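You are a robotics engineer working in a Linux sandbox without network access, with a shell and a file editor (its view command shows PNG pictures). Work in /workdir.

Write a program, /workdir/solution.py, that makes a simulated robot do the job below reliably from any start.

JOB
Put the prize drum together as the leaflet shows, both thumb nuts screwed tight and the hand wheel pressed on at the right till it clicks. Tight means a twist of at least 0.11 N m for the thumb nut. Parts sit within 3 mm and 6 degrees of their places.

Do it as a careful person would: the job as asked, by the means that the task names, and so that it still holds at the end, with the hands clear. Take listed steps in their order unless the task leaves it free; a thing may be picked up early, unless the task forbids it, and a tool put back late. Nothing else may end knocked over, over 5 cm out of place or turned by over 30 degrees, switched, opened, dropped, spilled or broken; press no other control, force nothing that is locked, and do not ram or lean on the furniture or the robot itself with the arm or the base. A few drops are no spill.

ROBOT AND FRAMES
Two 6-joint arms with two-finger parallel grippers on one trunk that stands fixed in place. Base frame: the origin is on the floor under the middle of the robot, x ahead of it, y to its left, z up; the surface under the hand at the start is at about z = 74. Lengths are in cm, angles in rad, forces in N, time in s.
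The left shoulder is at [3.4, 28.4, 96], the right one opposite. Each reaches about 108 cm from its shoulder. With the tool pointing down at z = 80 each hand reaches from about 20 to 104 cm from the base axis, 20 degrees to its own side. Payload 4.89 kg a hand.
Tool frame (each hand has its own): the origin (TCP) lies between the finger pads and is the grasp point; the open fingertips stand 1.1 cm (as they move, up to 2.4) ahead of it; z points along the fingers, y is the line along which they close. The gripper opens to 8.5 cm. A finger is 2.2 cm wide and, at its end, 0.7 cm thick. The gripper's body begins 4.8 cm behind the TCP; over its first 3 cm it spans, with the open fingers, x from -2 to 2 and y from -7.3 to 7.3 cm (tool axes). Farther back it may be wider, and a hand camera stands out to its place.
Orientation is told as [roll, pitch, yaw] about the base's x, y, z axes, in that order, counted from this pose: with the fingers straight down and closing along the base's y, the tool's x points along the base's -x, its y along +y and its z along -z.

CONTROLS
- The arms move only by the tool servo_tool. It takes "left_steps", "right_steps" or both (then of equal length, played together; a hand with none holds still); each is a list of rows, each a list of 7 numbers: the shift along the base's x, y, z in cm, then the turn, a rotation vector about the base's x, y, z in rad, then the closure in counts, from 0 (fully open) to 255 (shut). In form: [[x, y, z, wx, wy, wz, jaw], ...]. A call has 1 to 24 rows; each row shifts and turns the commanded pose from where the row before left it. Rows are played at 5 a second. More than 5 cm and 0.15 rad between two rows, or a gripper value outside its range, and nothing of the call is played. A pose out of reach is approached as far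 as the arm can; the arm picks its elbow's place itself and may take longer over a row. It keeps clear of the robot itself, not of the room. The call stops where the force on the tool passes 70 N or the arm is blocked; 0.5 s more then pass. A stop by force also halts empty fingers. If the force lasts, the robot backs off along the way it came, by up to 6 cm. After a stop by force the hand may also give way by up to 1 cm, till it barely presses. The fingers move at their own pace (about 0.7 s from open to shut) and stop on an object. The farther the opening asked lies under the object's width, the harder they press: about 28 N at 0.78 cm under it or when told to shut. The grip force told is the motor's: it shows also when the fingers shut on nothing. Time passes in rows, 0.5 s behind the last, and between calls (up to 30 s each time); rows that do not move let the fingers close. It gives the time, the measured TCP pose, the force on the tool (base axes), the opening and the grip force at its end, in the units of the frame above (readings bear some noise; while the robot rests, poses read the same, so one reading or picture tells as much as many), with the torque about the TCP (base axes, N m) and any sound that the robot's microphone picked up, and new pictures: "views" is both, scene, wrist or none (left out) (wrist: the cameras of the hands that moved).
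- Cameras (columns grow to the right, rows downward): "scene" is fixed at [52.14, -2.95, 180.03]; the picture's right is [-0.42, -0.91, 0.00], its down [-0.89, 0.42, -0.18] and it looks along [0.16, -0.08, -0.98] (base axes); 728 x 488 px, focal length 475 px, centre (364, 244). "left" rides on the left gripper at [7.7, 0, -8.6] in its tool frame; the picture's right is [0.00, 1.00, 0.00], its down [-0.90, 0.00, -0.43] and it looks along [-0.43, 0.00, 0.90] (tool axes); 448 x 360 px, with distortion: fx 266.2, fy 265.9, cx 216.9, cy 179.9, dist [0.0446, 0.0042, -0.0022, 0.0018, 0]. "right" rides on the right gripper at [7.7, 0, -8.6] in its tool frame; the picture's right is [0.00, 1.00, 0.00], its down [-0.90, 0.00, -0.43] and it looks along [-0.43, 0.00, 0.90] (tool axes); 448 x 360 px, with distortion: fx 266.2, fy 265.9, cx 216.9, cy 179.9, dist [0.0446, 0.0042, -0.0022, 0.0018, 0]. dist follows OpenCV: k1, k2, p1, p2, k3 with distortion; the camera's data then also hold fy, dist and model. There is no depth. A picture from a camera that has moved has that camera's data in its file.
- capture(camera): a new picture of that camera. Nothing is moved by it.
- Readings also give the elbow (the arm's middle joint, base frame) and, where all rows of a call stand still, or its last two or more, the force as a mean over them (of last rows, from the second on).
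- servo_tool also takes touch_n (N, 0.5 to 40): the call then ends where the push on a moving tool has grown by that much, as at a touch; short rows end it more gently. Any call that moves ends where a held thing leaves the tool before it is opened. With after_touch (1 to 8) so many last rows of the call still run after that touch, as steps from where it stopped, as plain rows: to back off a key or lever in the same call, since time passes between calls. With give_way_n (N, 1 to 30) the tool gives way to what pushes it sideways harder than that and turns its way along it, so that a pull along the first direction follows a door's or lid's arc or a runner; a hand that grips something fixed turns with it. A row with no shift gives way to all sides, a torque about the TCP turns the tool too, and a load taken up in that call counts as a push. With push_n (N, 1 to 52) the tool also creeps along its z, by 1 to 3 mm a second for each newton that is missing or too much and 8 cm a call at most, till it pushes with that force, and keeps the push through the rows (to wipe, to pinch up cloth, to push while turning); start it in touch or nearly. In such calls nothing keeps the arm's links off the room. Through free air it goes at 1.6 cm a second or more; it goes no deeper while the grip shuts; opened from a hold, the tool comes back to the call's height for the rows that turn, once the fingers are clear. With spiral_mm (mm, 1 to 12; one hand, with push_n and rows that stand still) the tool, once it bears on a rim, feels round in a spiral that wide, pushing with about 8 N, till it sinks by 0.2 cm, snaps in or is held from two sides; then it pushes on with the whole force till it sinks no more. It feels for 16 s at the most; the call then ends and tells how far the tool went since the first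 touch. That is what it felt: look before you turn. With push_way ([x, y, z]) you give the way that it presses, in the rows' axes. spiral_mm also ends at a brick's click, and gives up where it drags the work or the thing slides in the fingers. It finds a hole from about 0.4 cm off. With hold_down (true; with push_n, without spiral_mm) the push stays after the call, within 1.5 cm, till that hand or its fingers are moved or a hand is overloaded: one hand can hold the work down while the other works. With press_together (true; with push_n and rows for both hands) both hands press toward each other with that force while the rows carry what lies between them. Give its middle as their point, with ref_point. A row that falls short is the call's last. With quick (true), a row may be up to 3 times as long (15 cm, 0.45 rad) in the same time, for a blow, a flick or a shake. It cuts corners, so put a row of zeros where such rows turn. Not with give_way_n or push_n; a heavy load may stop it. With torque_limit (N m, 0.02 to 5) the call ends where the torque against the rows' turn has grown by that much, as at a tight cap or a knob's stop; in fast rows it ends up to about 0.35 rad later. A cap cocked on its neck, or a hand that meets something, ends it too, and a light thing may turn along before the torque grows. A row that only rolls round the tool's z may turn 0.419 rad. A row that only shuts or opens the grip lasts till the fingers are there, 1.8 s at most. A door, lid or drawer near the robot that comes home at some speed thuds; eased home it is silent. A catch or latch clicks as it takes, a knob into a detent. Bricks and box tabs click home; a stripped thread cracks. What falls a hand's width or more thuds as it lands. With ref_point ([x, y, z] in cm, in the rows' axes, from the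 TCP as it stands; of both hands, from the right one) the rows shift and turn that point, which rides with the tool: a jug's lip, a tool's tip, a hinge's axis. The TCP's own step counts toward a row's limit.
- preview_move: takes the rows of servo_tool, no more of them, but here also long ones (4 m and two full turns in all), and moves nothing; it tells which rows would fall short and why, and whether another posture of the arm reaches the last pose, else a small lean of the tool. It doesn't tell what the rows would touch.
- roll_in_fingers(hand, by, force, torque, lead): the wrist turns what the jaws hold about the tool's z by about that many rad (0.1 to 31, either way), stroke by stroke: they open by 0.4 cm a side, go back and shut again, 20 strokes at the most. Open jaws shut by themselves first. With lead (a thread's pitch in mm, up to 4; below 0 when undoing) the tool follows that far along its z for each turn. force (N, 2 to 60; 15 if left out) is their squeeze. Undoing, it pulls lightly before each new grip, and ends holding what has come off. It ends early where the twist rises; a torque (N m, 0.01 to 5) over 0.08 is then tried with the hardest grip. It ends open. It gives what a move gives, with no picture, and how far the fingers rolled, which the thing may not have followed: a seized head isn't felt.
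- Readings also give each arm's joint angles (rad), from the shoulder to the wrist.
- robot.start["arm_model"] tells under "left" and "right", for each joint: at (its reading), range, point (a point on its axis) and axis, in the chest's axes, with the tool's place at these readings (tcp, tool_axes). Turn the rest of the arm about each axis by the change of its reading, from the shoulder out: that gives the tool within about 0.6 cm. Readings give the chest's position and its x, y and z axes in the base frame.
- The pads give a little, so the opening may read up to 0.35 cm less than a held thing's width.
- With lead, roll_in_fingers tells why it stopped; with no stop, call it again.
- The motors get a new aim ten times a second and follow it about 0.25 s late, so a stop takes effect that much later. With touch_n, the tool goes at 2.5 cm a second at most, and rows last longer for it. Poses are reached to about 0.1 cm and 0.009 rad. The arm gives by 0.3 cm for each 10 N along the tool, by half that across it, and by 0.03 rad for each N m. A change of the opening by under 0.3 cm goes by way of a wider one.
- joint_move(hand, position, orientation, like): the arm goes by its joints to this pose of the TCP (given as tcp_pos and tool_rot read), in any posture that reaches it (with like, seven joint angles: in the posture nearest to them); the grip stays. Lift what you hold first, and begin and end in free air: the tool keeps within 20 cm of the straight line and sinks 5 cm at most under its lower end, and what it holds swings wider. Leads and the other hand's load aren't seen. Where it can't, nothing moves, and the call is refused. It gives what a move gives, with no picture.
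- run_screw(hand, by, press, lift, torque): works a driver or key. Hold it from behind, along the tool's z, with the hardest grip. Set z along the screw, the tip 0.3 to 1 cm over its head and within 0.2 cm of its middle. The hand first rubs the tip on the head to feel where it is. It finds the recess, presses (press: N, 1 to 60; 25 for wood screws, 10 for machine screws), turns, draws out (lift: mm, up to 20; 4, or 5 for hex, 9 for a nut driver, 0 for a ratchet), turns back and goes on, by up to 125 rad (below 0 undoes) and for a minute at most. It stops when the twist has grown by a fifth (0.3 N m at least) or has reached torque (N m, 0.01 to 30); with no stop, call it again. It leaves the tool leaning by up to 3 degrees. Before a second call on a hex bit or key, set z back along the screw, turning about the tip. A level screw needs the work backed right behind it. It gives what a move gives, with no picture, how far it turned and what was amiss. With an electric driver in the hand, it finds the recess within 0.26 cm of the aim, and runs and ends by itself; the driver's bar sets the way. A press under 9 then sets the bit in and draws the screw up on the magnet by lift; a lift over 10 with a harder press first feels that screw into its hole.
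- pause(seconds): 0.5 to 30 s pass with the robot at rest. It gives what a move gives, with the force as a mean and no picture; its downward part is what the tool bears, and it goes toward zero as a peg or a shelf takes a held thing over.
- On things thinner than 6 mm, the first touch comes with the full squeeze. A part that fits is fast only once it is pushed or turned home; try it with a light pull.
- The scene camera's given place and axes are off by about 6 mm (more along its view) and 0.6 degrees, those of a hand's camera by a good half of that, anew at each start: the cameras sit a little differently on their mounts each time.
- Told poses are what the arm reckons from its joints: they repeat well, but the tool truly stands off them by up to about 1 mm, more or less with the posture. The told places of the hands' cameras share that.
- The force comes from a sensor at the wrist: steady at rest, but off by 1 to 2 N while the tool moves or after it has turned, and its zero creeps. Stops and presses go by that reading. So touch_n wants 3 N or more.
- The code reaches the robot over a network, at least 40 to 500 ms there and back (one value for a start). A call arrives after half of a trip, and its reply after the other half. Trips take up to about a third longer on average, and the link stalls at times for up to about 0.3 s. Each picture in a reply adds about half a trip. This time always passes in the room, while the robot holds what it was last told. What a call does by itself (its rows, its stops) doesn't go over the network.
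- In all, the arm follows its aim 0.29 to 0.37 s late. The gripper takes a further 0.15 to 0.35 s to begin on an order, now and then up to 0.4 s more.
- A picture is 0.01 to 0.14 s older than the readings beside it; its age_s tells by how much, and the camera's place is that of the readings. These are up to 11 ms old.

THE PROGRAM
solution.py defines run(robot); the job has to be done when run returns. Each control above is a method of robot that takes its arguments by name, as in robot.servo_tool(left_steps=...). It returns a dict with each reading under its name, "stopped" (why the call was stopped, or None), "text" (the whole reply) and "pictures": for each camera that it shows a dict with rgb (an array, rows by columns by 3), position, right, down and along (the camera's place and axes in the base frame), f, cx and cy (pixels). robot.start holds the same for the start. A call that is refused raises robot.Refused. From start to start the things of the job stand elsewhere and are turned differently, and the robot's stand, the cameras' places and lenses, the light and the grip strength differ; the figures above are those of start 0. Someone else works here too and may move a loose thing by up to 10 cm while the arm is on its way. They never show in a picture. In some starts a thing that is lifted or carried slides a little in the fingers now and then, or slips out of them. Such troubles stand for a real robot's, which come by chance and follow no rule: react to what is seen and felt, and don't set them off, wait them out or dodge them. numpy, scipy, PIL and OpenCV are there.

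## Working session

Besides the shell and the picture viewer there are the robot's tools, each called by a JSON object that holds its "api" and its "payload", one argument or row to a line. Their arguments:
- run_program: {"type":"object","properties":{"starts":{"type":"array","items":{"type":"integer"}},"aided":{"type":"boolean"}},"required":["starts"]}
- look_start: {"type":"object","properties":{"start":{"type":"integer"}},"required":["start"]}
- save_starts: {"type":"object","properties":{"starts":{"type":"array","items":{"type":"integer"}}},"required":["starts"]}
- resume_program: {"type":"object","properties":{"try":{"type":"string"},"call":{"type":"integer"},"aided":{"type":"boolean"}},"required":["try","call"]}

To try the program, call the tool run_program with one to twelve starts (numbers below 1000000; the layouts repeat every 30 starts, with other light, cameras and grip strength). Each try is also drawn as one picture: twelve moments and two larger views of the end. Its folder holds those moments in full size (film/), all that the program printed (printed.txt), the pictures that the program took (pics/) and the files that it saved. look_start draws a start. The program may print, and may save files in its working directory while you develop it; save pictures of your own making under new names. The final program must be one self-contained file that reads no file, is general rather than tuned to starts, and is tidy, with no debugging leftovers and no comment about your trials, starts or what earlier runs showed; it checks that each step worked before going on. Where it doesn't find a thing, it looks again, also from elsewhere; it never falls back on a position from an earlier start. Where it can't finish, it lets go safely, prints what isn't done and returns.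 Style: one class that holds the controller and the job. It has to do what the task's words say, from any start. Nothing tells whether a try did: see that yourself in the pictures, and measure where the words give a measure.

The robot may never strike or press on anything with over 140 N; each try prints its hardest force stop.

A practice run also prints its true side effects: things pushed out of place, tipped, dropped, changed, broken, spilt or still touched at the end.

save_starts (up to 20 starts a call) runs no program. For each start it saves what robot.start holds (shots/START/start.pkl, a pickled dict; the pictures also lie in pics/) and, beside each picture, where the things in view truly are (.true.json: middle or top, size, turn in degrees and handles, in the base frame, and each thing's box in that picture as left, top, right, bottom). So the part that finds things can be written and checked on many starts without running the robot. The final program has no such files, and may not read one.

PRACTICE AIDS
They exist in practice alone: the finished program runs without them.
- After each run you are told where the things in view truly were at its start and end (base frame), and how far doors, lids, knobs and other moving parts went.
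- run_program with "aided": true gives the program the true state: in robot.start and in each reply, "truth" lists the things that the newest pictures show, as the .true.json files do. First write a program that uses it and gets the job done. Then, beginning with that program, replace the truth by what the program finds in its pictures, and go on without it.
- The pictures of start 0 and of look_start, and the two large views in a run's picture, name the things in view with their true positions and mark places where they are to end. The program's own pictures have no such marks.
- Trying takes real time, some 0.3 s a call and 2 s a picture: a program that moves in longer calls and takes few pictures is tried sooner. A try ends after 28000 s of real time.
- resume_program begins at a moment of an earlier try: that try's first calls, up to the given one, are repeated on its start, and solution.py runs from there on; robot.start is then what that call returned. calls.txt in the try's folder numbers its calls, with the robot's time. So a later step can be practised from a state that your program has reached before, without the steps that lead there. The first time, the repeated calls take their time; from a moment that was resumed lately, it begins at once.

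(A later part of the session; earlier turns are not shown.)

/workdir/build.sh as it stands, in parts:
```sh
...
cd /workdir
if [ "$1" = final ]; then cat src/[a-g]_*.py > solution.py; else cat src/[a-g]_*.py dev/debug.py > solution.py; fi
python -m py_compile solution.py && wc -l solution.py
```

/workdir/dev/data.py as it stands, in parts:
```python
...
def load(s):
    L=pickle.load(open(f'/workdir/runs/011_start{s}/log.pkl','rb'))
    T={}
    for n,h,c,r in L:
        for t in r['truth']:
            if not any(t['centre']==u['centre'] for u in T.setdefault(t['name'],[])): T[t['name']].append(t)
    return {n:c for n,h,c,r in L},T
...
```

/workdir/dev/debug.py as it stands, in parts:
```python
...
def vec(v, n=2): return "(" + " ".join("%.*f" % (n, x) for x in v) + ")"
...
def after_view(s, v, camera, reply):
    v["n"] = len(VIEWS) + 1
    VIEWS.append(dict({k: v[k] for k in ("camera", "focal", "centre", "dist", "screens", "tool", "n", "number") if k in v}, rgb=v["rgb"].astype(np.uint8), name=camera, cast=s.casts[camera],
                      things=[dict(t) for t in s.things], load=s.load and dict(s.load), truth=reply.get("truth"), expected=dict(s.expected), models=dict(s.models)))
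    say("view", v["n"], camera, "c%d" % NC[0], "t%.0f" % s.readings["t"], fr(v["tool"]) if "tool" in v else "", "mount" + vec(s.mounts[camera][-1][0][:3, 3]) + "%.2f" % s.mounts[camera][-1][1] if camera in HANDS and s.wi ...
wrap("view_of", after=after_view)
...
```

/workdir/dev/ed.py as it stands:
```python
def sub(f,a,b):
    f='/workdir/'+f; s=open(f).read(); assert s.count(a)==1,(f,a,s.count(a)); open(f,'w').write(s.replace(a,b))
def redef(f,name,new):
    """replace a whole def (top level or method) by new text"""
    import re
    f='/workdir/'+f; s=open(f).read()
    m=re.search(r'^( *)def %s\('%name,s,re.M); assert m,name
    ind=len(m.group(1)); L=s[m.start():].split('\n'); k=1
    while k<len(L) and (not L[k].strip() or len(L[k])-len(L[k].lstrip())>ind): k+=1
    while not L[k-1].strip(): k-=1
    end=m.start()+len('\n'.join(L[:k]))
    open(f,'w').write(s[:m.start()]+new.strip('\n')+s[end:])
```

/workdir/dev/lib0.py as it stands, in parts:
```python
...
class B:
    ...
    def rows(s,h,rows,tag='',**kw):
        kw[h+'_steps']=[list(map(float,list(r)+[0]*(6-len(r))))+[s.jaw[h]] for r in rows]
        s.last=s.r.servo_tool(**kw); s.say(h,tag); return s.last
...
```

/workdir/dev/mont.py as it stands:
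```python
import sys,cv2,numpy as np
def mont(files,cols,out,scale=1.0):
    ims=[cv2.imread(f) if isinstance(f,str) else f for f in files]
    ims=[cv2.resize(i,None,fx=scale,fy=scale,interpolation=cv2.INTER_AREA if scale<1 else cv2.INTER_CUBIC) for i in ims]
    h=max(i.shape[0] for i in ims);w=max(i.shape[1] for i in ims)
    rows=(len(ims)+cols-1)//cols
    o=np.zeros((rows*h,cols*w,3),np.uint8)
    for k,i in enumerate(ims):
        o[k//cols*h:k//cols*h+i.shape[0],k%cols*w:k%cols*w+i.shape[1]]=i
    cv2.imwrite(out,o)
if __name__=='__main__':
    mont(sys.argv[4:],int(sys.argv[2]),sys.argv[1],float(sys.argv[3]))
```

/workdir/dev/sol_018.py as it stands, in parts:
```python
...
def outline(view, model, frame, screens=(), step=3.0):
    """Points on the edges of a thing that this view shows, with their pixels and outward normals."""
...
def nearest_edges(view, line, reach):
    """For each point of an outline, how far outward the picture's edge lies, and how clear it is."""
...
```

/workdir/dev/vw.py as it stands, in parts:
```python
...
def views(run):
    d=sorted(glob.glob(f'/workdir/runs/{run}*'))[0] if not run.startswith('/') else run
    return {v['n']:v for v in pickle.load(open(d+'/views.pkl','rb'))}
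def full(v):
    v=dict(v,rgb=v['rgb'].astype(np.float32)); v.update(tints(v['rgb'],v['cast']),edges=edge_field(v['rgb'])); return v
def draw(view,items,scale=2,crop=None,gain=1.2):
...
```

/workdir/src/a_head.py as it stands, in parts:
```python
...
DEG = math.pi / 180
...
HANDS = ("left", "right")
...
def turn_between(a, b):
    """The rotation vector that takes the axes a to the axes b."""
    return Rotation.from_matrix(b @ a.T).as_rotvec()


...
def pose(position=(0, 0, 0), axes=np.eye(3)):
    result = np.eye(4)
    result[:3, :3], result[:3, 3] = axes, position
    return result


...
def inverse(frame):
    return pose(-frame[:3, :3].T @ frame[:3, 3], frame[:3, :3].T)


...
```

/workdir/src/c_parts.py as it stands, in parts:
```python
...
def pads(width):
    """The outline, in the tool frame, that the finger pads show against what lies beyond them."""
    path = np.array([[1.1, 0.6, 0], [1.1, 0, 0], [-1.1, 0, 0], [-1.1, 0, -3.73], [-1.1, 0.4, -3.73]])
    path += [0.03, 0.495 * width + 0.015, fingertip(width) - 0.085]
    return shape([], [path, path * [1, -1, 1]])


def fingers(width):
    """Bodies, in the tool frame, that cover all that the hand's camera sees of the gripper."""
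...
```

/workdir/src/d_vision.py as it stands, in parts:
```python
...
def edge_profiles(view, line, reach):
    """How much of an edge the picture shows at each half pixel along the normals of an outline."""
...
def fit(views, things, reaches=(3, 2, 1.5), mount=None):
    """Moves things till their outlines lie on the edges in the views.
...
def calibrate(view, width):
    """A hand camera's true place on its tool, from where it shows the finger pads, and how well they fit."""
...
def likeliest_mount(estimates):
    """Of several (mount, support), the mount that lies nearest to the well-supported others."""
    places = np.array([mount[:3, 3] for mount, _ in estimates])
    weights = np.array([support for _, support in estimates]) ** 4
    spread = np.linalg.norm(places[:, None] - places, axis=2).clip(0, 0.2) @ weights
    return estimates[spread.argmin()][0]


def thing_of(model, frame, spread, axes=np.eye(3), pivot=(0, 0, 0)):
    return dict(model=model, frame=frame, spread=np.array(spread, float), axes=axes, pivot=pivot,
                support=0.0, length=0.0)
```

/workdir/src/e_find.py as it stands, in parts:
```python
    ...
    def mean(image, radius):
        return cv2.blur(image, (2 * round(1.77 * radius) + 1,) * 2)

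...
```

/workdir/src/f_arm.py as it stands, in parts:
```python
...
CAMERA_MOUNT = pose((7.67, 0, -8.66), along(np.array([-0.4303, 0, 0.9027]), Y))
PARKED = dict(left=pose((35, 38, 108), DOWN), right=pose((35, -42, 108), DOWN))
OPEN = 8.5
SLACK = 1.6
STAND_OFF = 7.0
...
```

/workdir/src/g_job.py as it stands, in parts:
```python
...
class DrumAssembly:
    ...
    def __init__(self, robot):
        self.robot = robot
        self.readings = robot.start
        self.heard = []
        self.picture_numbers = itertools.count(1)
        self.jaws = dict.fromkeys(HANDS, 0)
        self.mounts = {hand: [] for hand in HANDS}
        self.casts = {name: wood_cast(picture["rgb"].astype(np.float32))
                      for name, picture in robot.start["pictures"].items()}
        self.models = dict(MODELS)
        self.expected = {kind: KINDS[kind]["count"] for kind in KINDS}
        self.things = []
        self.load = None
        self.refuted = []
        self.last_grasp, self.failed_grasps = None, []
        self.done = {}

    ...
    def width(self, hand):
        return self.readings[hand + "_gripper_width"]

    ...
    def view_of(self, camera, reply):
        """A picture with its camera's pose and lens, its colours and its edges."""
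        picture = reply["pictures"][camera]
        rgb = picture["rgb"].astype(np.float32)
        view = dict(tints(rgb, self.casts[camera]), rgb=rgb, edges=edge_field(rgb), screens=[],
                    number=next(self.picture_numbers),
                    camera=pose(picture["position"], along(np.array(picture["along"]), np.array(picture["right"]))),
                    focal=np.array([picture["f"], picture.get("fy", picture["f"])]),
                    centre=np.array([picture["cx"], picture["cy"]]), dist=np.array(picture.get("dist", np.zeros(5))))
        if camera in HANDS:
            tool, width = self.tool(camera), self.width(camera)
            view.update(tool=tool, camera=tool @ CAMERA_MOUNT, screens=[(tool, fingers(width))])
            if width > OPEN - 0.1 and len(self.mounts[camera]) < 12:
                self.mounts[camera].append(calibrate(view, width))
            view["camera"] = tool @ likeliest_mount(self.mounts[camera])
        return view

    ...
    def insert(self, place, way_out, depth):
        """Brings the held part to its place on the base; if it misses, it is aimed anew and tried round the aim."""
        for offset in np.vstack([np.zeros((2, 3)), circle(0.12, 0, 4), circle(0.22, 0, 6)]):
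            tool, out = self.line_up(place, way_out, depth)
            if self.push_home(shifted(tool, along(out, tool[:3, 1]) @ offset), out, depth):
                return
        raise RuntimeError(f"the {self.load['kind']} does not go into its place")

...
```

View /workdir/v/m.png

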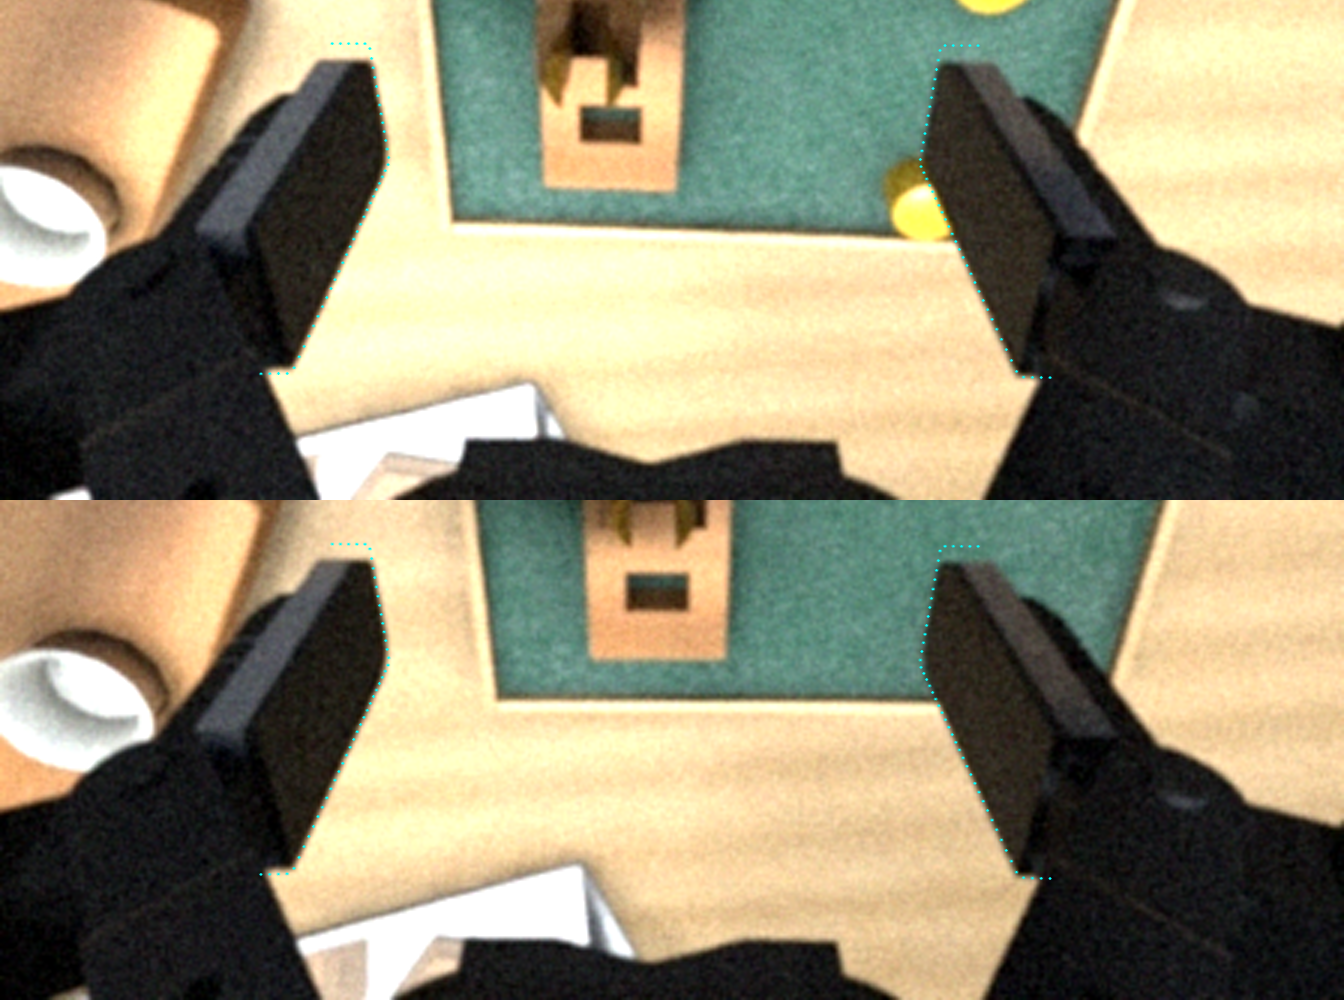

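```bash
cd /workdir; cat > /tmp/c.py <<'EOF'
import sys; sys.path.insert(0,'/workdir/dev')
from vw import *
ims=[]
for r,n in (('025_start122',1),('025_start122',2),('025_start120',1),('025_start120',2),('025_start124',1),('025_start124',2)):
    v=full(views(r)[n]); v['screens']=[]; print(r,v['name'],(inverse(v['tool']@CAMERA_MOUNT)@v['camera'])[:3,3])
    im=draw(v,[(pads(8.52),v['tool'])],3,gain=2.2); ims.append(im[540:1080,:560])
mont(ims,3,'/workdir/v/m.png',1)
EOF
python /tmp/c.py; grep 'mount(' runs/025_start120/log.txt | sed 's/t[0-9]* (.*mount/ mount/' | head -20
```

```text
025_start122 left [-0.26  0.42  0.49]
025_start122 right [-0.07  0.43  0.22]
025_start120 left [ 0.23 -0.49 -0.62]
025_start120 right [ 0.14  0.08 -0.68]
025_start124 left [ 0.8  -0.43 -0.88]
025_start124 right [ 0.33 -0.06 -0.41]
view 1 left c0  mount(8.38 0.23 -9.01)0.85
view 2 right c0  mount(7.89 0.14 -9.31)0.80
view 5 right c14  mount(7.89 0.14 -9.33)0.80
view 6 right c19  mount(7.90 0.13 -9.35)0.80
view 7 left c28  mount(7.44 -0.21 -8.02)0.78
view 8 left c34  mount(7.43 -0.22 -8.03)0.81
view 10 right c44  mount(7.89 0.14 -9.34)0.82
view 11 right c49  mount(7.89 0.14 -9.35)0.83
view 12 left c58  mount(7.44 -0.21 -8.03)0.77
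view 13 right c67  mount(7.89 0.14 -9.32)0.79
view 14 left c76  mount(7.43 -0.21 -8.03)0.78
view 15 right c84  mount(7.89 0.14 -9.34)0.86
view 16 right c89  mount(7.89 0.14 -9.34)0.90
view 17 right c92  mount(7.89 0.14 -9.33)0.83
view 18 left c99  mount(7.43 -0.22 -8.03)0.77
view 19 left c104  mount(8.26 0.17 -8.85)0.76
view 20 right c113  mount(7.89 0.14 -9.32)0.81
view 21 right c118  mount(7.89 0.14 -9.35)0.84
view 23 left c133  mount(7.43 -0.22 -8.05)0.83
view 24 left c138  mount(8.55 0.29 -9.10)0.83
```

View /workdir/v/m.png

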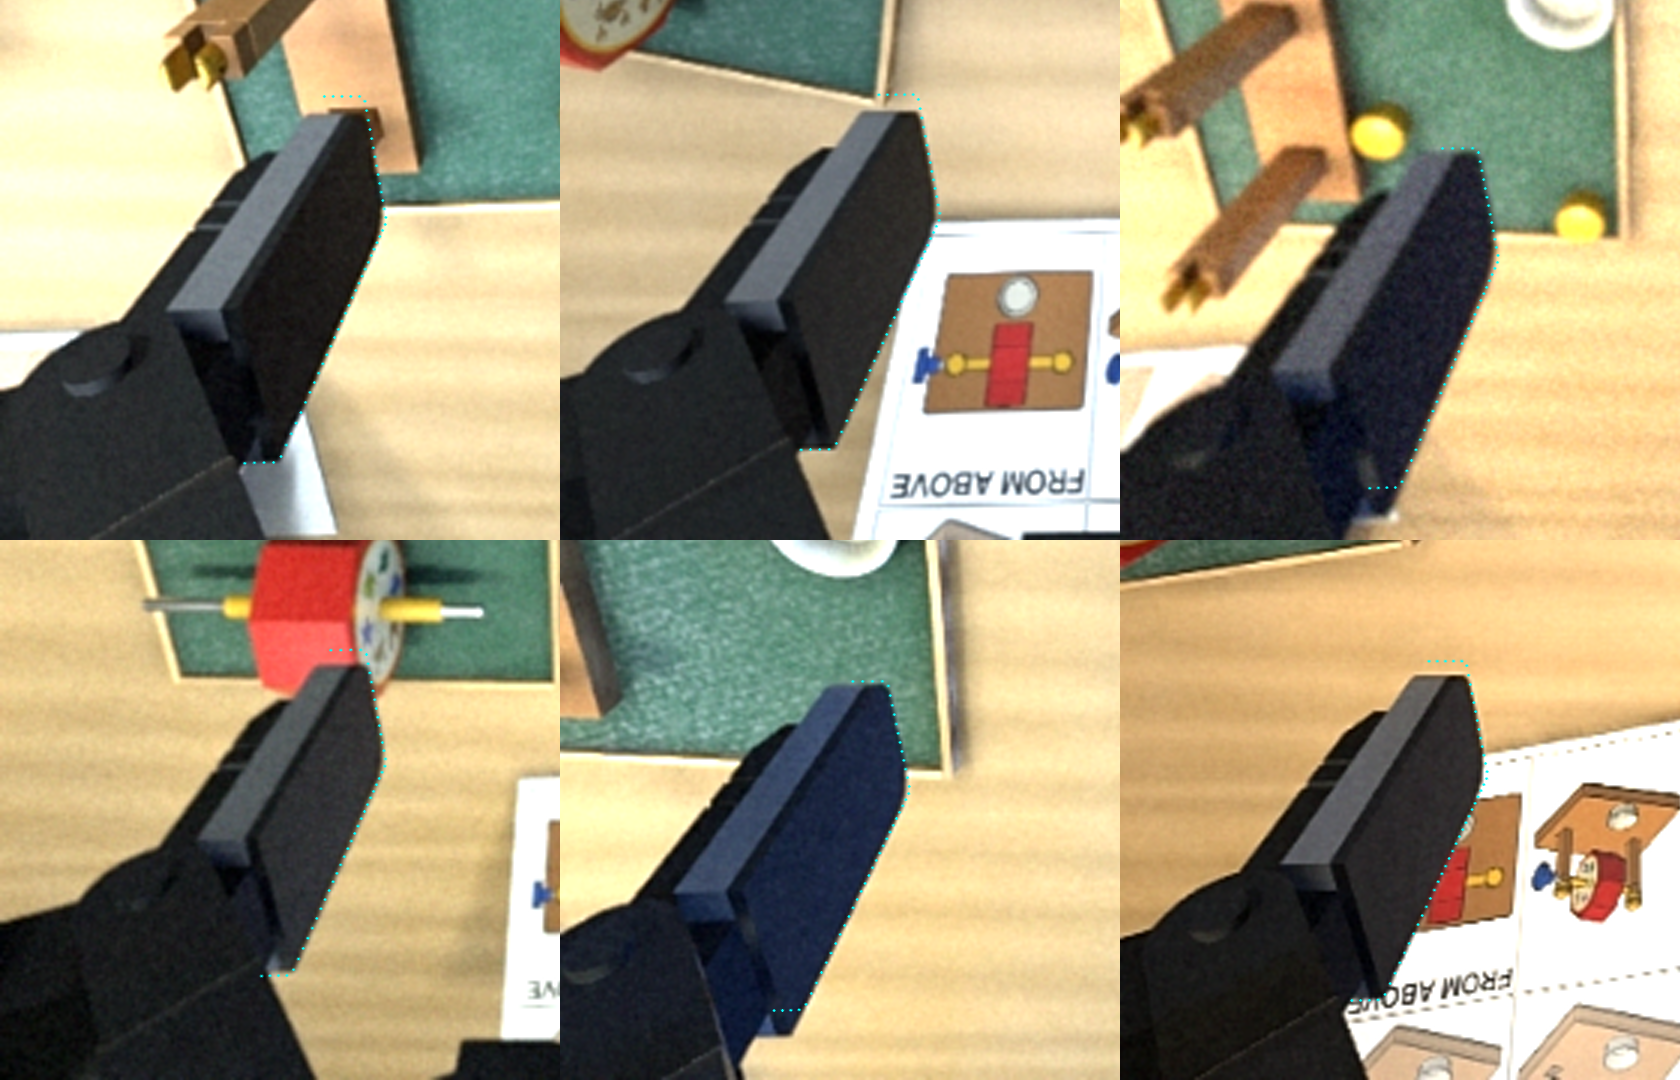

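```bash
cd /workdir; cat > dev/bias.py <<'EOF'
import sys; sys.path.insert(0,'/workdir/dev')
from vw import *
R=[];L=[]
for d in sorted(glob.glob('/workdir/runs/02[25]_*')):
    V=views(d); rows={h:[] for h in HANDS}
    for n,v in V.items():
        if 'tool' not in v or not v['truth']: continue
        for name,thing,a,scr,r in v.get('refinds',[]):
            if name=='measure_base':
                t=[t for t in v['truth'] if t['name']=='drum base']
                if t and r['support']>0.7:
                    e=r['frame'][:3,3]-[*t[0]['centre'][:2],74]; rows[v['name']].append(e@v['tool'][:3,:3])
    for h in HANDS:
        if len(rows[h])>2: R.append(np.median(rows[h],0)); print(d[-8:],h,len(rows[h]),R[-1],np.std(rows[h],0))
print(np.median(R,0),np.std(R,0))
EOF
python dev/bias.py | tail -22; python - <<'EOF'
import pickle
V=pickle.load(open('/workdir/runs/025_start122/views.pkl','rb')); print([t for t in V[8]['truth']][:2])
EOF
ls dev; grep -l 'pads(' dev/*.py
```

```text
start119 right 10 [-0.03  0.02  0.03] [0.04 0.04 0.06]
start120 left 4 [-0.05 -0.12  0.06] [0.02 0.02 0.02]
start120 right 11 [-0.01 -0.05  0.05] [0.06 0.04 0.06]
start121 left 6 [-0.13 -0.09 -0.04] [0.04 0.03 0.03]
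start121 right 12 [-0.12 -0.02  0.03] [0.04 0.04 0.02]
start122 left 8 [-0.14 -0.03  0.02] [0.04 0.03 0.02]
start122 right 9 [-0.06 -0.09  0.05] [0.08 0.04 0.1 ]
start123 left 4 [0.04 0.01 0.05] [0.05 0.02 0.01]
start123 right 14 [0.01 0.01 0.03] [0.03 0.03 0.03]
start124 left 17 [-0.04 -0.05  0.04] [0.03 0.02 0.03]
start125 left 13 [-0.1  -0.03  0.03] [0.05 0.03 0.01]
start125 right 5 [-0.07 -0.11  0.04] [0.1  0.02 0.08]
start126 left 10 [-0.15  0.04  0.02] [0.03 0.05 0.05]
start127 left 13 [ 0.13 -0.03  0.04] [0.05 0.04 0.03]
start127 right 3 [-0.14 -0.14  0.04] [0.03 0.02 0.01]
start128 left 12 [0.04 0.03 0.02] [0.03 0.04 0.03]
start128 right 7 [-0.02  0.07  0.04] [0.06 0.07 0.07]
start129 left 9 [-0.09 -0.07  0.04] [0.02 0.03 0.03]
start129 right 11 [ 0.18 -0.07  0.04] [0.04 0.05 0.06]
start130 right 6 [-0.01 -0.05  0.11] [0.05 0.05 0.03]
start131 right 7 [-0.18 -0.08  0.01] [0.08 0.02 0.02]
[-0.06 -0.03  0.04] [0.09 0.05 0.03]
[{'name': 'drum base', 'centre': [63.8, -16.8, 75.4], 'size': [20.0, 17.0, 2.8], 'yaw': 93.0, 'tilt': 0, 'foot_top_z': [74.0, 76.8]}, {'name': 'drum post', 'centre': [64.7, 12.6, 80.9], 'size': [1.6, 2.2, 12.3], 'yaw': 2.0, 'tilt': 0, 'foot_top_z': [74.8, 87.1]}]
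acc.py
acc2.py
bias.py
col.py
data.py
debug.py
dims.py
e1.py
e2.py
e3.py
e4.py
e5.py
e6.py
e7.py
e8.py
ed.py
lay.py
lf.py
lg.sh
lib0.py
mont.py
mounts.pkl
p1.py
p2.py
p3.py
rect.py
resume.py
rf.py
sol_018.py
t1.py
t2.py
t3.py
t4.py
t5.py
t6.py
t7.py
t8.py
vw.py
wp.py
wt.py
z1.py
dev/sol_018.py
dev/t3.py
```

```bash
cd /workdir; cat > /tmp/c.py <<'EOF'
import sys; sys.path.insert(0,'/workdir/dev')
from vw import *
R=[]
for d in sorted(glob.glob('/workdir/runs/02[25]_*'))[::2]:
    V=views(d)
    for n in list(V)[-12:]:
        v=V[n]
        if 'tool' not in v or v['load'] or v['screens'][0][1][0]['corners'][:,1].min()<4.0: continue
        v=dict(v,rgb=v['rgb'].astype(np.float32),screens=[])
        l=outline(v,pads(8.52),v['tool']); e=l['edge']
        miss,clear=nearest_edges(v,l,9); cm=(l['pull']@v['tool'][:3,:3])
        R.append([np.median(miss[e==k]) if (e==k).any() else np.nan for k in range(8)]+[np.median((miss/cm[:,0])[(e==0)|(e==4)])])
R=np.array(R); print(len(R),np.nanmedian(R,0)); print(np.nanpercentile(R,[25,75],axis=0))
EOF
python /tmp/c.py; grep -n 'path' dev/sol_018.py | head -8; grep -n 'pad' dev/e*.py dev/t3.py dev/lib0.py | head
```

```text
123 [-5.11  0.05  0.1  -0.32 -5.24 -0.06  0.1  -0.26 -0.26]
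[[-5.52 -0.17 -0.   -0.77 -5.69 -0.29  0.02 -0.83 -0.28]
 [-4.15  0.38  0.35  0.04 -4.67  0.37  0.4  -0.06 -0.25]]
231:    path = np.array([[1.1, 0.6, 0], [1.1, 0, 0], [-1.1, 0, 0], [-1.1, 0, -3.73], [-1.1, 0.4, -3.73]])
232:    path += [0.03, 0.495 * width + 0.015, fingertip(width) - 0.085]
233:    return shape([], [path, path * [1, -1, 1]])
301:    for path in model["rims"]:
302:        starts.append(path[:-1])
303:        ends.append(path[1:])
304:        inner.append(np.tile(path.mean(0), (len(path) - 1, 1)))
305:        colours += [model["lining"]] * (len(path) - 1)
dev/t3.py:3:    def pads(w):
dev/t3.py:7:    return dict(pads=pads,base=shape([block(t['bw'],t['bd'],0,2.8)],[oblong(t['sx'],t['sy'],2.8,s*t['sp'],t['sq']) for s in (1,-1)]+[circle(t['rr'],2.8,24,0,t['ry'])]),tray=shape([],[oblong(t['tw'],t['td'],t['tz'])]))
dev/t3.py:10:def padfit(V,W):
dev/t3.py:12:    P=build(theta)['pads']
dev/t3.py:27:        g=padfit(V,W)
dev/t3.py:29:        items=[(v,'tray',0) for n,v in zip(N,V) if 'cal' in n]+[(v,'base',1) for n,v in zip(N,V) if 'base' in n]+[(v,('pads',w),None) for n,v,w in zip(N,V,W) if 'half' in n or 'shut' in n or 'cal0' in n or 'cal1' in n]
dev/t3.py:34:        V=[mkview(r['pictures'][h])]; g=padfit(V,[8.52])
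dev/t3.py:35:        sets.append(dict(items=[(V[0],('pads',8.52),None)],things=[],views=V,mount=MS,total=np.r_[g/.3,0,0,0],tag=(s,h)))
```

```bash
cd /workdir; python - <<'EOF'
import sys; sys.path.insert(0,'/workdir/dev')
from ed import *
sub('src/c_parts.py','[[1.1, 0.6, 0], [1.1, 0, 0], [-1.1, 0, 0]','[[0.84, 0.6, 0], [0.84, 0, 0], [-1.1, 0, 0]')
EOF
cat > dev/cal.py <<'EOF'
import sys; sys.path.insert(0,'/workdir/dev')
from vw import *
for d in sorted(glob.glob('/workdir/runs/02[25]_*')+glob.glob('/workdir/runs/018_*'))[int(sys.argv[1])::2]:
    V=views(d); out=d[-8:]
    for h in HANDS:
        E=[]
        for n,v in V.items():
            if v['name']!=h or v['load'] or v['screens'][0][1][0]['corners'][:,1].min()<4.0 or len(E)>=6: continue
            v=dict(v,rgb=v['rgb'].astype(np.float32),camera=v['tool']@CAMERA_MOUNT)
            m,s=calibrate(v,8.52); E.append([*(inverse(CAMERA_MOUNT)@m)[:3,3],s])
        E=np.array(E); med=np.median(E,0); dev=np.linalg.norm(E[:,:3]-med[:3],axis=1)
        out+='  %s %s dev %.2f min s %.2f bad %d/%d'%(h[0],med,np.median(dev),E[:,3].min(),(dev>0.12).sum(),len(E))
    print(out,flush=True)
EOF
(python dev/cal.py 0 > /tmp/o1 & python dev/cal.py 1 > /tmp/o2; wait); cat /tmp/o1 /tmp/o2
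```

```text
_start70  l [ 0.03  0.2  -0.53  0.89] dev 0.01 min s 0.85 bad 0/6  r [-0.19  0.1  -0.3   0.96] dev 0.01 min s 0.95 bad 0/6
_start73  l [ 0.02 -0.01  0.39  0.87] dev 0.02 min s 0.79 bad 1/6  r [ 0.17 -0.14 -0.16  0.96] dev 0.00 min s 0.95 bad 0/6
_start75  l [ 0.09 -0.24 -0.34  0.94] dev 0.03 min s 0.92 bad 0/6  r [ 0.19  0.29 -0.36  0.93] dev 0.01 min s 0.90 bad 0/6
_start77  l [ 0.33 -0.22  0.31  0.89] dev 0.01 min s 0.87 bad 0/6  r [-0.04 -0.14  0.95  0.94] dev 0.00 min s 0.94 bad 0/6
start105  l [ 0.17  0.03 -0.35  0.88] dev 0.00 min s 0.79 bad 0/6  r [0.13 0.27 0.32 0.95] dev 0.00 min s 0.92 bad 0/6
start110  l [ 0.19 -0.03  0.52  0.95] dev 0.00 min s 0.94 bad 0/6  r [-0.06 -0.3  -0.07  0.96] dev 0.00 min s 0.95 bad 0/6
start112  l [-0.18  0.51 -0.25  0.93] dev 0.02 min s 0.87 bad 0/6  r [0.31 0.03 0.06 0.88] dev 0.01 min s 0.87 bad 0/6
start114  l [ 0.21  0.18 -0.55  0.88] dev 0.02 min s 0.87 bad 0/6  r [-0.13 -0.2  -0.31  0.9 ] dev 0.01 min s 0.87 bad 0/6
start116  l [-0.13  0.42 -0.59  0.95] dev 0.01 min s 0.89 bad 0/6  r [-0.2  -0.15  0.41  0.93] dev 0.01 min s 0.92 bad 0/6
start118  l [-0.21 -0.42  0.23  0.91] dev 0.01 min s 0.87 bad 1/6  r [-0.15 -0.18  0.34  0.94] dev 0.01 min s 0.88 bad 0/6
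start120  l [-0.21 -0.08  0.67  0.87] dev 0.01 min s 0.81 bad 1/6  r [ 0.14  0.08 -0.71  0.9 ] dev 0.01 min s 0.89 bad 0/6
start122  l [-0.25  0.42  0.46  0.95] dev 0.02 min s 0.89 bad 0/6  r [-0.07  0.43  0.22  0.94] dev 0.00 min s 0.93 bad 0/6
start124  l [ 0.35 -0.01  0.3   0.94] dev 0.00 min s 0.81 bad 1/6  r [ 0.33 -0.06 -0.42  0.96] dev 0.00 min s 0.92 bad 0/5
start126  l [ 0.04  0.15 -0.35  0.96] dev 0.01 min s 0.89 bad 0/6  r [-0.04  0.48 -0.31  0.9 ] dev 0.01 min s 0.89 bad 0/6
start128  l [0.01 0.08 0.38 0.96] dev 0.01 min s 0.95 bad 0/6  r [-0.07 -0.07 -0.64  0.96] dev 0.01 min s 0.92 bad 0/6
start130  l [-0.26  0.24 -0.03  0.95] dev 0.00 min s 0.92 bad 0/6  r [-0.53 -0.2  -0.42  0.94] dev 0.01 min s 0.92 bad 0/6
_start72  l [0.21 0.19 0.55 0.9 ] dev 0.02 min s 0.85 bad 0/6  r [-0.39 -0.1   0.26  0.95] dev 0.00 min s 0.90 bad 0/6
_start74  l [0.   0.36 0.34 0.95] dev 0.01 min s 0.83 bad 1/6  r [ 0.05 -0.08  0.18  0.93] dev 0.01 min s 0.91 bad 0/6
_start76  l [0.4  0.01 0.26 0.93] dev 0.01 min s 0.89 bad 0/6  r [-0.55  0.07  0.36  0.95] dev 0.00 min s 0.94 bad 0/6
_start79  l [ 0.02 -0.24 -0.39  0.87] dev 0.01 min s 0.84 bad 0/6  r [ 0.34 -0.06  0.54  0.96] dev 0.00 min s 0.94 bad 0/6
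start108  l [ 0.16  0.   -0.03  0.95] dev 0.00 min s 0.95 bad 0/2  r [ 0.19  0.07 -0.21  0.94] dev 0.01 min s 0.91 bad 0/6
start111  l [ 0.24 -0.09 -0.08  0.88] dev 0.02 min s 0.88 bad 0/6  r [0.13 0.1  0.11 0.95] dev 0.00 min s 0.92 bad 0/6
start113  l [-0.07 -0.34 -0.28  0.89] dev 0.01 min s 0.89 bad 0/3  r [-0.2   0.2   0.11  0.89] dev 0.01 min s 0.87 bad 0/6
start115  l [-0.18  0.33 -0.04  0.96] dev 0.01 min s 0.95 bad 0/5  r [-0.01  0.44 -0.06  0.96] dev 0.00 min s 0.94 bad 0/6
start117  l [-0.24 -0.25 -0.35  0.93] dev 0.01 min s 0.78 bad 1/6  r [-0.11  0.01  0.18  0.97] dev 0.00 min s 0.95 bad 0/6
start119  l [-0.13 -0.16  0.1   0.92] dev 0.01 min s 0.85 bad 1/6  r [-0.26  0.08  0.75  0.94] dev 0.00 min s 0.94 bad 0/6
start121  l [-0.07  0.41  0.29  0.95] dev 0.00 min s 0.87 bad 1/6  r [-0.3  -0.32  0.43  0.94] dev 0.01 min s 0.90 bad 0/6
start123  l [-0.03  0.08  0.38  0.96] dev 0.00 min s 0.85 bad 1/6  r [-0.31 -0.23 -0.46  0.97] dev 0.00 min s 0.95 bad 0/6
start125  l [ 0.44  0.36 -0.08  0.92] dev 0.01 min s 0.90 bad 0/6  r [ 0.01 -0.03  0.17  0.96] dev 0.00 min s 0.94 bad 0/6
start127  l [-0.39  0.05 -0.55  0.93] dev 0.02 min s 0.89 bad 0/6  r [0.16 0.35 0.13 0.91] dev 0.01 min s 0.89 bad 0/6
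start129  l [-0.22  0.08  0.32  0.94] dev 0.01 min s 0.90 bad 1/6  r [-0.35  0.56  0.18  0.94] dev 0.00 min s 0.89 bad 0/6
start131  l [ 0.06  0.13 -0.48  0.9 ] dev 0.01 min s 0.85 bad 0/6  r [ 0.04 -0.18  0.23  0.9 ] dev 0.01 min s 0.87 bad 0/6
```

```bash
cd /workdir; cat > /tmp/c.py <<'EOF'
import sys; sys.path.insert(0,'/workdir/dev')
from vw import *
ims=[]
for r in ('025_start120','025_start124','025_start121','022_start117'):
    V=views(r); E=[]
    for n,v in V.items():
        if v['name']!='left' or v['load'] or v['screens'][0][1][0]['corners'][:,1].min()<4.0 or len(E)>=10: continue
        v=dict(v,rgb=v['rgb'].astype(np.float32),camera=v['tool']@CAMERA_MOUNT,screens=[])
        m,s=calibrate(v,8.52); E.append(n); print(r,n,(inverse(CAMERA_MOUNT)@m)[:3,3],round(s,2),turn_between(CAMERA_MOUNT[:3,:3],m[:3,:3])/DEG)
        if r[-3:]=='120' and n in (1,7): ims.append(draw(dict(v,camera=v['tool']@m),[(pads(8.52),v['tool'])],3,gain=2.2)[540:])
mont(ims,1,'/workdir/v/m.png',1)
EOF
python /tmp/c.py
```

```text
025_start120 1 [ 0.24 -0.47 -0.67] 0.86 [-0.09 -0.    0.12]
025_start120 7 [-0.21 -0.08  0.67] 0.88 [-0.08 -0.    0.11]
025_start120 8 [-0.22 -0.07  0.68] 0.87 [-0.07  0.01  0.09]
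025_start120 12 [-0.21 -0.07  0.66] 0.9 [-0.09  0.    0.13]
025_start120 14 [-0.21 -0.07  0.68] 0.81 [-0.08 -0.    0.09]
025_start120 18 [-0.22 -0.08  0.69] 0.88 [-0.06  0.    0.08]
025_start120 19 [-0.21 -0.07  0.66] 0.88 [-0.09 -0.    0.13]
025_start120 23 [-0.21 -0.08  0.69] 0.88 [-0.08  0.    0.1 ]
025_start120 24 [-0.21 -0.09  0.67] 0.9 [-0.04 -0.01  0.05]
025_start120 25 [-0.22 -0.08  0.68] 0.88 [-0.06  0.    0.08]
025_start124 1 [ 0.79 -0.44 -0.89] 0.81 [-0.04 -0.    0.05]
025_start124 7 [ 0.35 -0.    0.3 ] 0.94 [-0.18  0.    0.29]
025_start124 8 [ 0.34 -0.01  0.3 ] 0.95 [-0.17  0.    0.28]
025_start124 10 [ 0.35 -0.    0.3 ] 0.95 [-0.19  0.    0.3 ]
025_start124 11 [ 0.34 -0.    0.3 ] 0.94 [-0.18  0.    0.28]
025_start124 13 [ 0.35 -0.01  0.27] 0.92 [-0.21  0.    0.33]
025_start124 14 [ 0.35 -0.01  0.26] 0.93 [-0.21 -0.    0.33]
025_start124 16 [ 0.35 -0.02  0.26] 0.95 [-0.19 -0.    0.32]
025_start124 20 [ 0.35 -0.01  0.26] 0.95 [-0.2  -0.    0.33]
025_start124 22 [ 0.35 -0.01  0.27] 0.94 [-0.2   0.    0.32]
025_start121 1 [ 0.04  0.32 -0.02] 0.87 [ 0.02 -0.   -0.04]
025_start121 7 [-0.07  0.41  0.29] 0.95 [ 0.03  0.01 -0.06]
025_start121 13 [-0.07  0.41  0.29] 0.96 [ 0.05  0.01 -0.09]
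025_start121 21 [-0.07  0.4   0.29] 0.95 [ 0.02  0.   -0.05]
025_start121 23 [-0.08  0.41  0.29] 0.96 [ 0.03  0.   -0.07]
025_start121 32 [-0.07  0.41  0.29] 0.94 [ 0.04  0.01 -0.07]
025_start121 34 [-0.07  0.41  0.27] 0.92 [ 0.02  0.01 -0.04]
025_start121 35 [-0.07  0.4   0.27] 0.96 [ 0.04  0.01 -0.07]
025_start121 36 [-0.07  0.41  0.3 ] 0.91 [ 0.02  0.01 -0.03]
022_start117 1 [-0.   -0.55 -0.94] 0.78 [ 0.02  0.   -0.03]
022_start117 7 [-0.24 -0.25 -0.36] 0.94 [ 0.1   0.   -0.16]
022_start117 8 [-0.24 -0.26 -0.35] 0.95 [ 0.07  0.   -0.12]
022_start117 10 [-0.24 -0.25 -0.35] 0.92 [ 0.08  0.   -0.14]
022_start117 11 [-0.24 -0.25 -0.36] 0.93 [ 0.09  0.   -0.14]
022_start117 13 [-0.25 -0.26 -0.34] 0.93 [ 0.1  -0.   -0.18]
022_start117 14 [-0.25 -0.25 -0.36] 0.94 [ 0.09  0.   -0.16]
022_start117 16 [-0.24 -0.25 -0.35] 0.93 [ 0.08 -0.   -0.14]
022_start117 20 [-0.24 -0.25 -0.36] 0.95 [ 0.09 -0.   -0.16]
022_start117 22 [-0.24 -0.25 -0.36] 0.92 [ 0.09  0.   -0.14]
```

View /workdir/v/m.png

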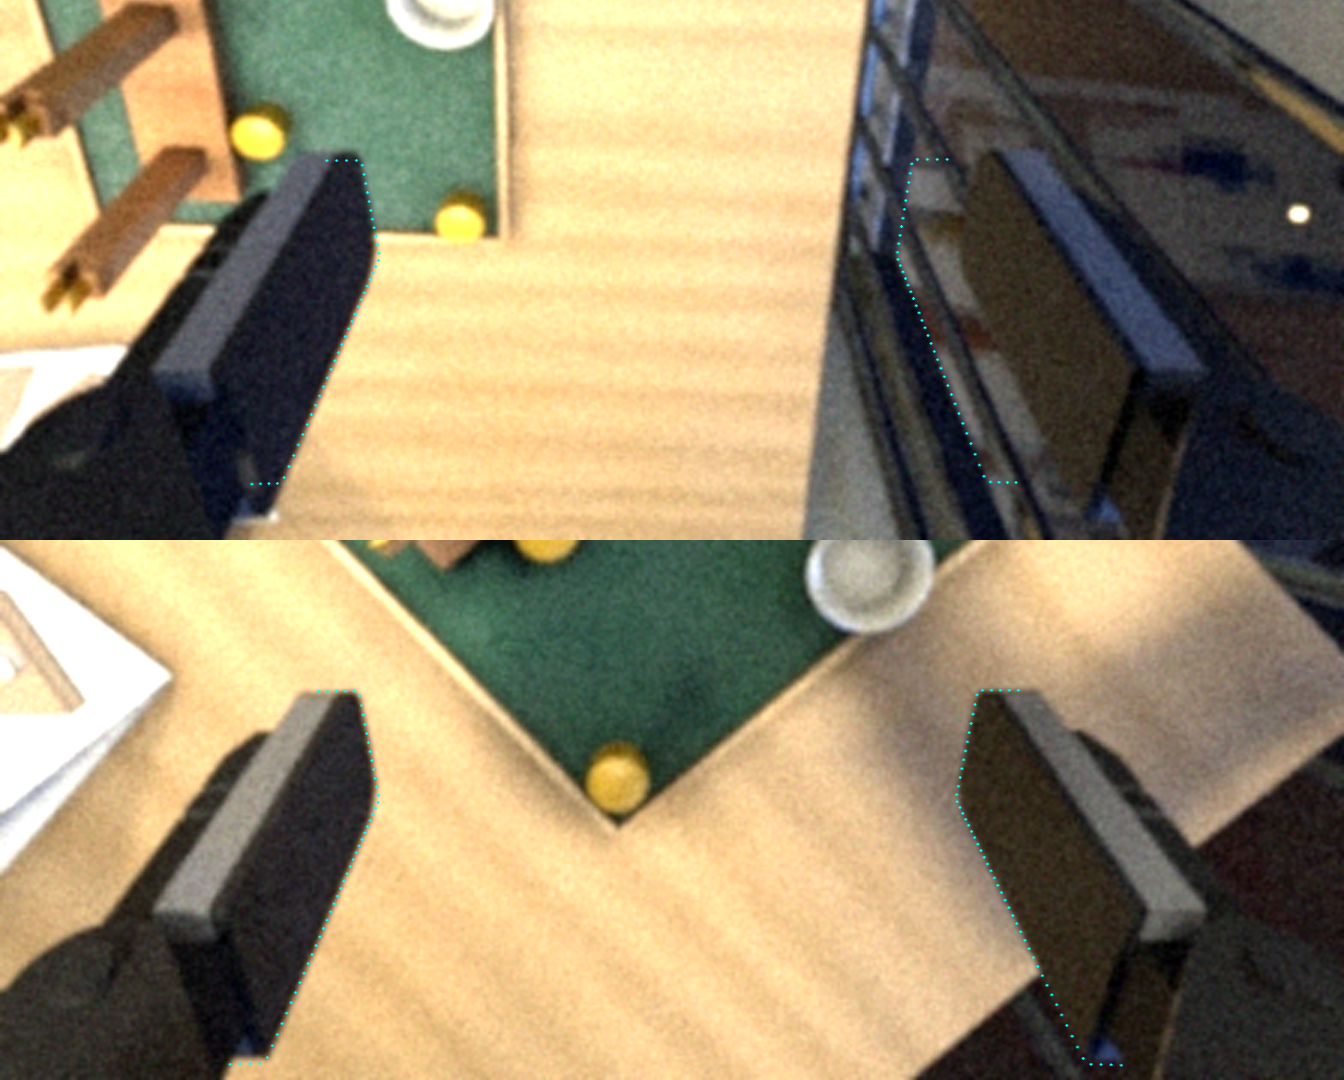

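```bash
cd /workdir; python - <<'EOF'
import sys; sys.path.insert(0,'/workdir/dev')
from ed import *
redef('src/d_vision.py','calibrate','''
def calibrate(views):
    """A hand camera's true place on its tool, from where the mean of these views shows the open finger pads."""
    view = dict(views[0], rgb=sum(view["rgb"] for view in views) / len(views), camera=CAMERA_MOUNT, screens=[])
    target = thing_of(pads(OPEN), np.eye(4), np.zeros(6))
    line = outline(view, target["model"], target["frame"])
    contrast = edge_profiles(view, line, 30)[1]
    contrast = cv2.blur(contrast / (contrast + 0.15), (5, 1))
    shifts = np.array(list(itertools.product(*[np.arange(-0.9, 0.91, 0.06)] * 2, np.arange(-1.35, 1.36, 0.15))))
    places = np.clip(np.round(60 - 2 * shifts @ (line["pull"] @ CAMERA_MOUNT[:3, :3]).T).astype(int), 0, 120)
    scores = contrast[np.arange(len(contrast)), places].mean(1) - 0.02 * (shifts ** 2).sum(1)
    view["camera"] = CAMERA_MOUNT @ pose(shifts[scores.argmax()])
    fit([view], [target], (3, 2, 1.5, 1.5), np.array([1, 1, 1, 0.002, 0.002, 0.004]))
    return view["camera"]
''')
redef('src/d_vision.py','likeliest_mount','@@')
sub('src/d_vision.py','\n\n\n@@','')
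sub('src/f_arm.py','OPEN = 8.5\n','OPEN = 8.52\n')
sub('src/g_job.py','''        self.mounts = {hand: [] for hand in HANDS}
''','''        self.pad_views = {hand: [] for hand in HANDS}
        self.mounts = dict.fromkeys(HANDS, CAMERA_MOUNT)
''')
sub('src/g_job.py','''            view.update(tool=tool, camera=tool @ CAMERA_MOUNT, screens=[(tool, fingers(width))])
            if width > OPEN - 0.1 and len(self.mounts[camera]) < 12:
                self.mounts[camera].append(calibrate(view, width))
            view["camera"] = tool @ likeliest_mount(self.mounts[camera])
''','''            if width > OPEN - 0.05 and len(self.pad_views[camera]) < 8:
                self.pad_views[camera].append(view)
                self.mounts[camera] = calibrate(self.pad_views[camera])
            view.update(tool=tool, camera=tool @ self.mounts[camera], screens=[(tool, fingers(width))])
''')
sub('dev/debug.py','''"mount" + vec(s.mounts[camera][-1][0][:3, 3]) + "%.2f" % s.mounts[camera][-1][1] if camera in HANDS and s.width(camera) > 8.4 and len(s.mounts[camera]) < 12 else "")''','''"mount" + vec(s.mounts[camera][:3, 3]) + "w%.2f" % s.width(camera) if camera in HANDS and s.width(camera) > 8.4 else "")''')
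EOF
grep -n 'OPEN' src/g_job.py
cat > dev/cal.py <<'EOF'
import sys; sys.path.insert(0,'/workdir/dev')
from vw import *
W=[]
for d in sorted(glob.glob('/workdir/runs/02[25]_*')+glob.glob('/workdir/runs/018_*'))[int(sys.argv[1])::2]:
    V=views(d); out=d[-8:]
    for h in HANDS:
        E=[]; P=[]
        for n,v in V.items():
            if v['name']!=h or v['load'] or v['screens'][0][1][0]['corners'][:,1].min()<4.0: continue
            W.append(2*v['screens'][0][1][0]['corners'][:,1].min()+0.2)
            if len(E)>=8: continue
            P.append(dict(v,rgb=v['rgb'].astype(np.float32)))
            m=calibrate(P); E.append((inverse(CAMERA_MOUNT)@m)[:3,3])
        E=np.array(E); dev=np.linalg.norm(E-E[-1],axis=1)
        out+='  %s %s dev %s'%(h[0],E[-1],dev[:4])
    print(out,flush=True)
print(np.unique(np.round(W,2),return_counts=True))
EOF
(python dev/cal.py 0 > /tmp/o1 & python dev/cal.py 1 > /tmp/o2; wait); cat /tmp/o1 /tmp/o2
```

```text
109:        self.jaws[hand] = int(np.clip((OPEN - width) * 30, 0, 255))
128:        self.set_jaws(hand, OPEN)
152:            if width > OPEN - 0.05 and len(self.pad_views[camera]) < 8:
175:        cost, hand, tool = self.easiest(tools, OPEN, self.scenery() + [CLUTTER], np.tile([0, 0.2, 1], 24) + 3 * blocked)
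411:            self.set_jaws(hand, OPEN)
_start70  l [ 0.03  0.2  -0.54] dev [0.01 0.   0.   0.  ]  r [-0.19  0.1  -0.29] dev [0.01 0.01 0.01 0.01]
_start73  l [ 0.01 -0.01  0.37] dev [0.14 0.04 0.04 0.04]  r [ 0.17 -0.14 -0.15] dev [0.01 0.01 0.01 0.01]
_start75  l [ 0.09 -0.25 -0.35] dev [0.05 0.04 0.05 0.02]  r [ 0.19  0.29 -0.36] dev [0. 0. 0. 0.]
_start77  l [ 0.33 -0.22  0.31] dev [0.02 0.01 0.01 0.01]  r [-0.04 -0.13  0.95] dev [0. 0. 0. 0.]
start105  l [ 0.17  0.03 -0.35] dev [0.02 0.01 0.01 0.  ]  r [0.13 0.27 0.32] dev [0. 0. 0. 0.]
start110  l [ 0.19 -0.03  0.52] dev [0.02 0.   0.   0.  ]  r [-0.06 -0.3  -0.07] dev [0. 0. 0. 0.]
start112  l [-0.18  0.51 -0.25] dev [0.04 0.03 0.03 0.01]  r [0.31 0.02 0.04] dev [0.02 0.02 0.02 0.01]
start114  l [ 0.21  0.18 -0.56] dev [0.01 0.02 0.02 0.01]  r [-0.13 -0.19 -0.3 ] dev [0.   0.   0.01 0.01]
start116  l [-0.13  0.42 -0.58] dev [0.01 0.   0.   0.  ]  r [-0.2  -0.15  0.42] dev [0. 0. 0. 0.]
start118  l [-0.21 -0.42  0.23] dev [0.15 0.01 0.   0.  ]  r [-0.16 -0.19  0.35] dev [0.02 0.01 0.01 0.01]
start120  l [-0.21 -0.08  0.68] dev [1.48 0.01 0.   0.  ]  r [ 0.14  0.08 -0.71] dev [0.01 0.   0.   0.  ]
start122  l [-0.25  0.42  0.46] dev [0.03 0.02 0.02 0.01]  r [-0.07  0.43  0.23] dev [0. 0. 0. 0.]
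start124  l [ 0.35 -0.01  0.29] dev [1.33 0.01 0.01 0.01]  r [ 0.33 -0.06 -0.42] dev [0. 0. 0. 0.]
start126  l [ 0.04  0.15 -0.34] dev [0.03 0.01 0.   0.  ]  r [-0.04  0.48 -0.31] dev [0.01 0.   0.01 0.  ]
start128  l [0.02 0.08 0.37] dev [0.02 0.02 0.02 0.02]  r [-0.07 -0.07 -0.64] dev [0.01 0.01 0.01 0.  ]
start130  l [-0.26  0.24 -0.03] dev [0.01 0.   0.   0.  ]  r [-0.53 -0.2  -0.41] dev [0.01 0.01 0.01 0.01]
(array([8.47, 8.48, 8.49, 8.5 , 8.51, 8.52, 8.53]), array([ 32,  19,   2,  41,  96, 211, 137]))
_start72  l [0.21 0.2  0.55] dev [0.06 0.02 0.02 0.01]  r [-0.39 -0.1   0.26] dev [0. 0. 0. 0.]
_start74  l [-0.    0.36  0.33] dev [0.28 0.02 0.02 0.01]  r [ 0.05 -0.08  0.17] dev [0.01 0.01 0.01 0.01]
_start76  l [0.4  0.01 0.25] dev [0.03 0.02 0.01 0.01]  r [-0.55  0.07  0.37] dev [0. 0. 0. 0.]
_start79  l [ 0.02 -0.24 -0.38] dev [0.02 0.02 0.01 0.01]  r [ 0.34 -0.06  0.54] dev [0. 0. 0. 0.]
start108  l [ 0.16  0.   -0.03] dev [0. 0.]  r [ 0.2   0.08 -0.2 ] dev [0.01 0.01 0.01 0.01]
start111  l [ 0.24 -0.08 -0.11] dev [0.03 0.04 0.05 0.04]  r [0.13 0.1  0.1 ] dev [0.01 0.01 0.01 0.01]
start113  l [-0.07 -0.34 -0.29] dev [0.02 0.02 0.  ]  r [-0.2   0.2   0.12] dev [0.01 0.01 0.01 0.  ]
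start115  l [-0.19  0.33 -0.05] dev [0.02 0.01 0.01 0.01]  r [-0.01  0.44 -0.06] dev [0. 0. 0. 0.]
start117  l [-0.24 -0.25 -0.35] dev [0.7  0.01 0.   0.  ]  r [-0.11  0.01  0.18] dev [0. 0. 0. 0.]
start119  l [-0.13 -0.16  0.1 ] dev [1.08 0.01 0.01 0.01]  r [-0.26  0.07  0.75] dev [0. 0. 0. 0.]
start121  l [-0.07  0.41  0.29] dev [0.34 0.01 0.01 0.  ]  r [-0.3  -0.32  0.43] dev [0.01 0.01 0.01 0.01]
start123  l [-0.03  0.08  0.37] dev [0.16 0.02 0.01 0.02]  r [-0.31 -0.23 -0.46] dev [0.01 0.01 0.01 0.01]
start125  l [ 0.44  0.36 -0.09] dev [0.01 0.02 0.02 0.02]  r [ 0.01 -0.03  0.18] dev [0.01 0.01 0.01 0.01]
start127  l [-0.39  0.05 -0.55] dev [0.06 0.01 0.01 0.01]  r [0.16 0.35 0.13] dev [0.   0.01 0.01 0.01]
start129  l [-0.22  0.08  0.32] dev [0.25 0.   0.01 0.01]  r [-0.35  0.56  0.18] dev [0.01 0.01 0.   0.  ]
start131  l [ 0.06  0.13 -0.47] dev [0.01 0.   0.   0.  ]  r [ 0.04 -0.18  0.24] dev [0.01 0.02 0.02 0.02]
(array([8.47, 8.48, 8.49, 8.51, 8.52, 8.53]), array([ 15,  27,   8,  98, 197, 110]))
```

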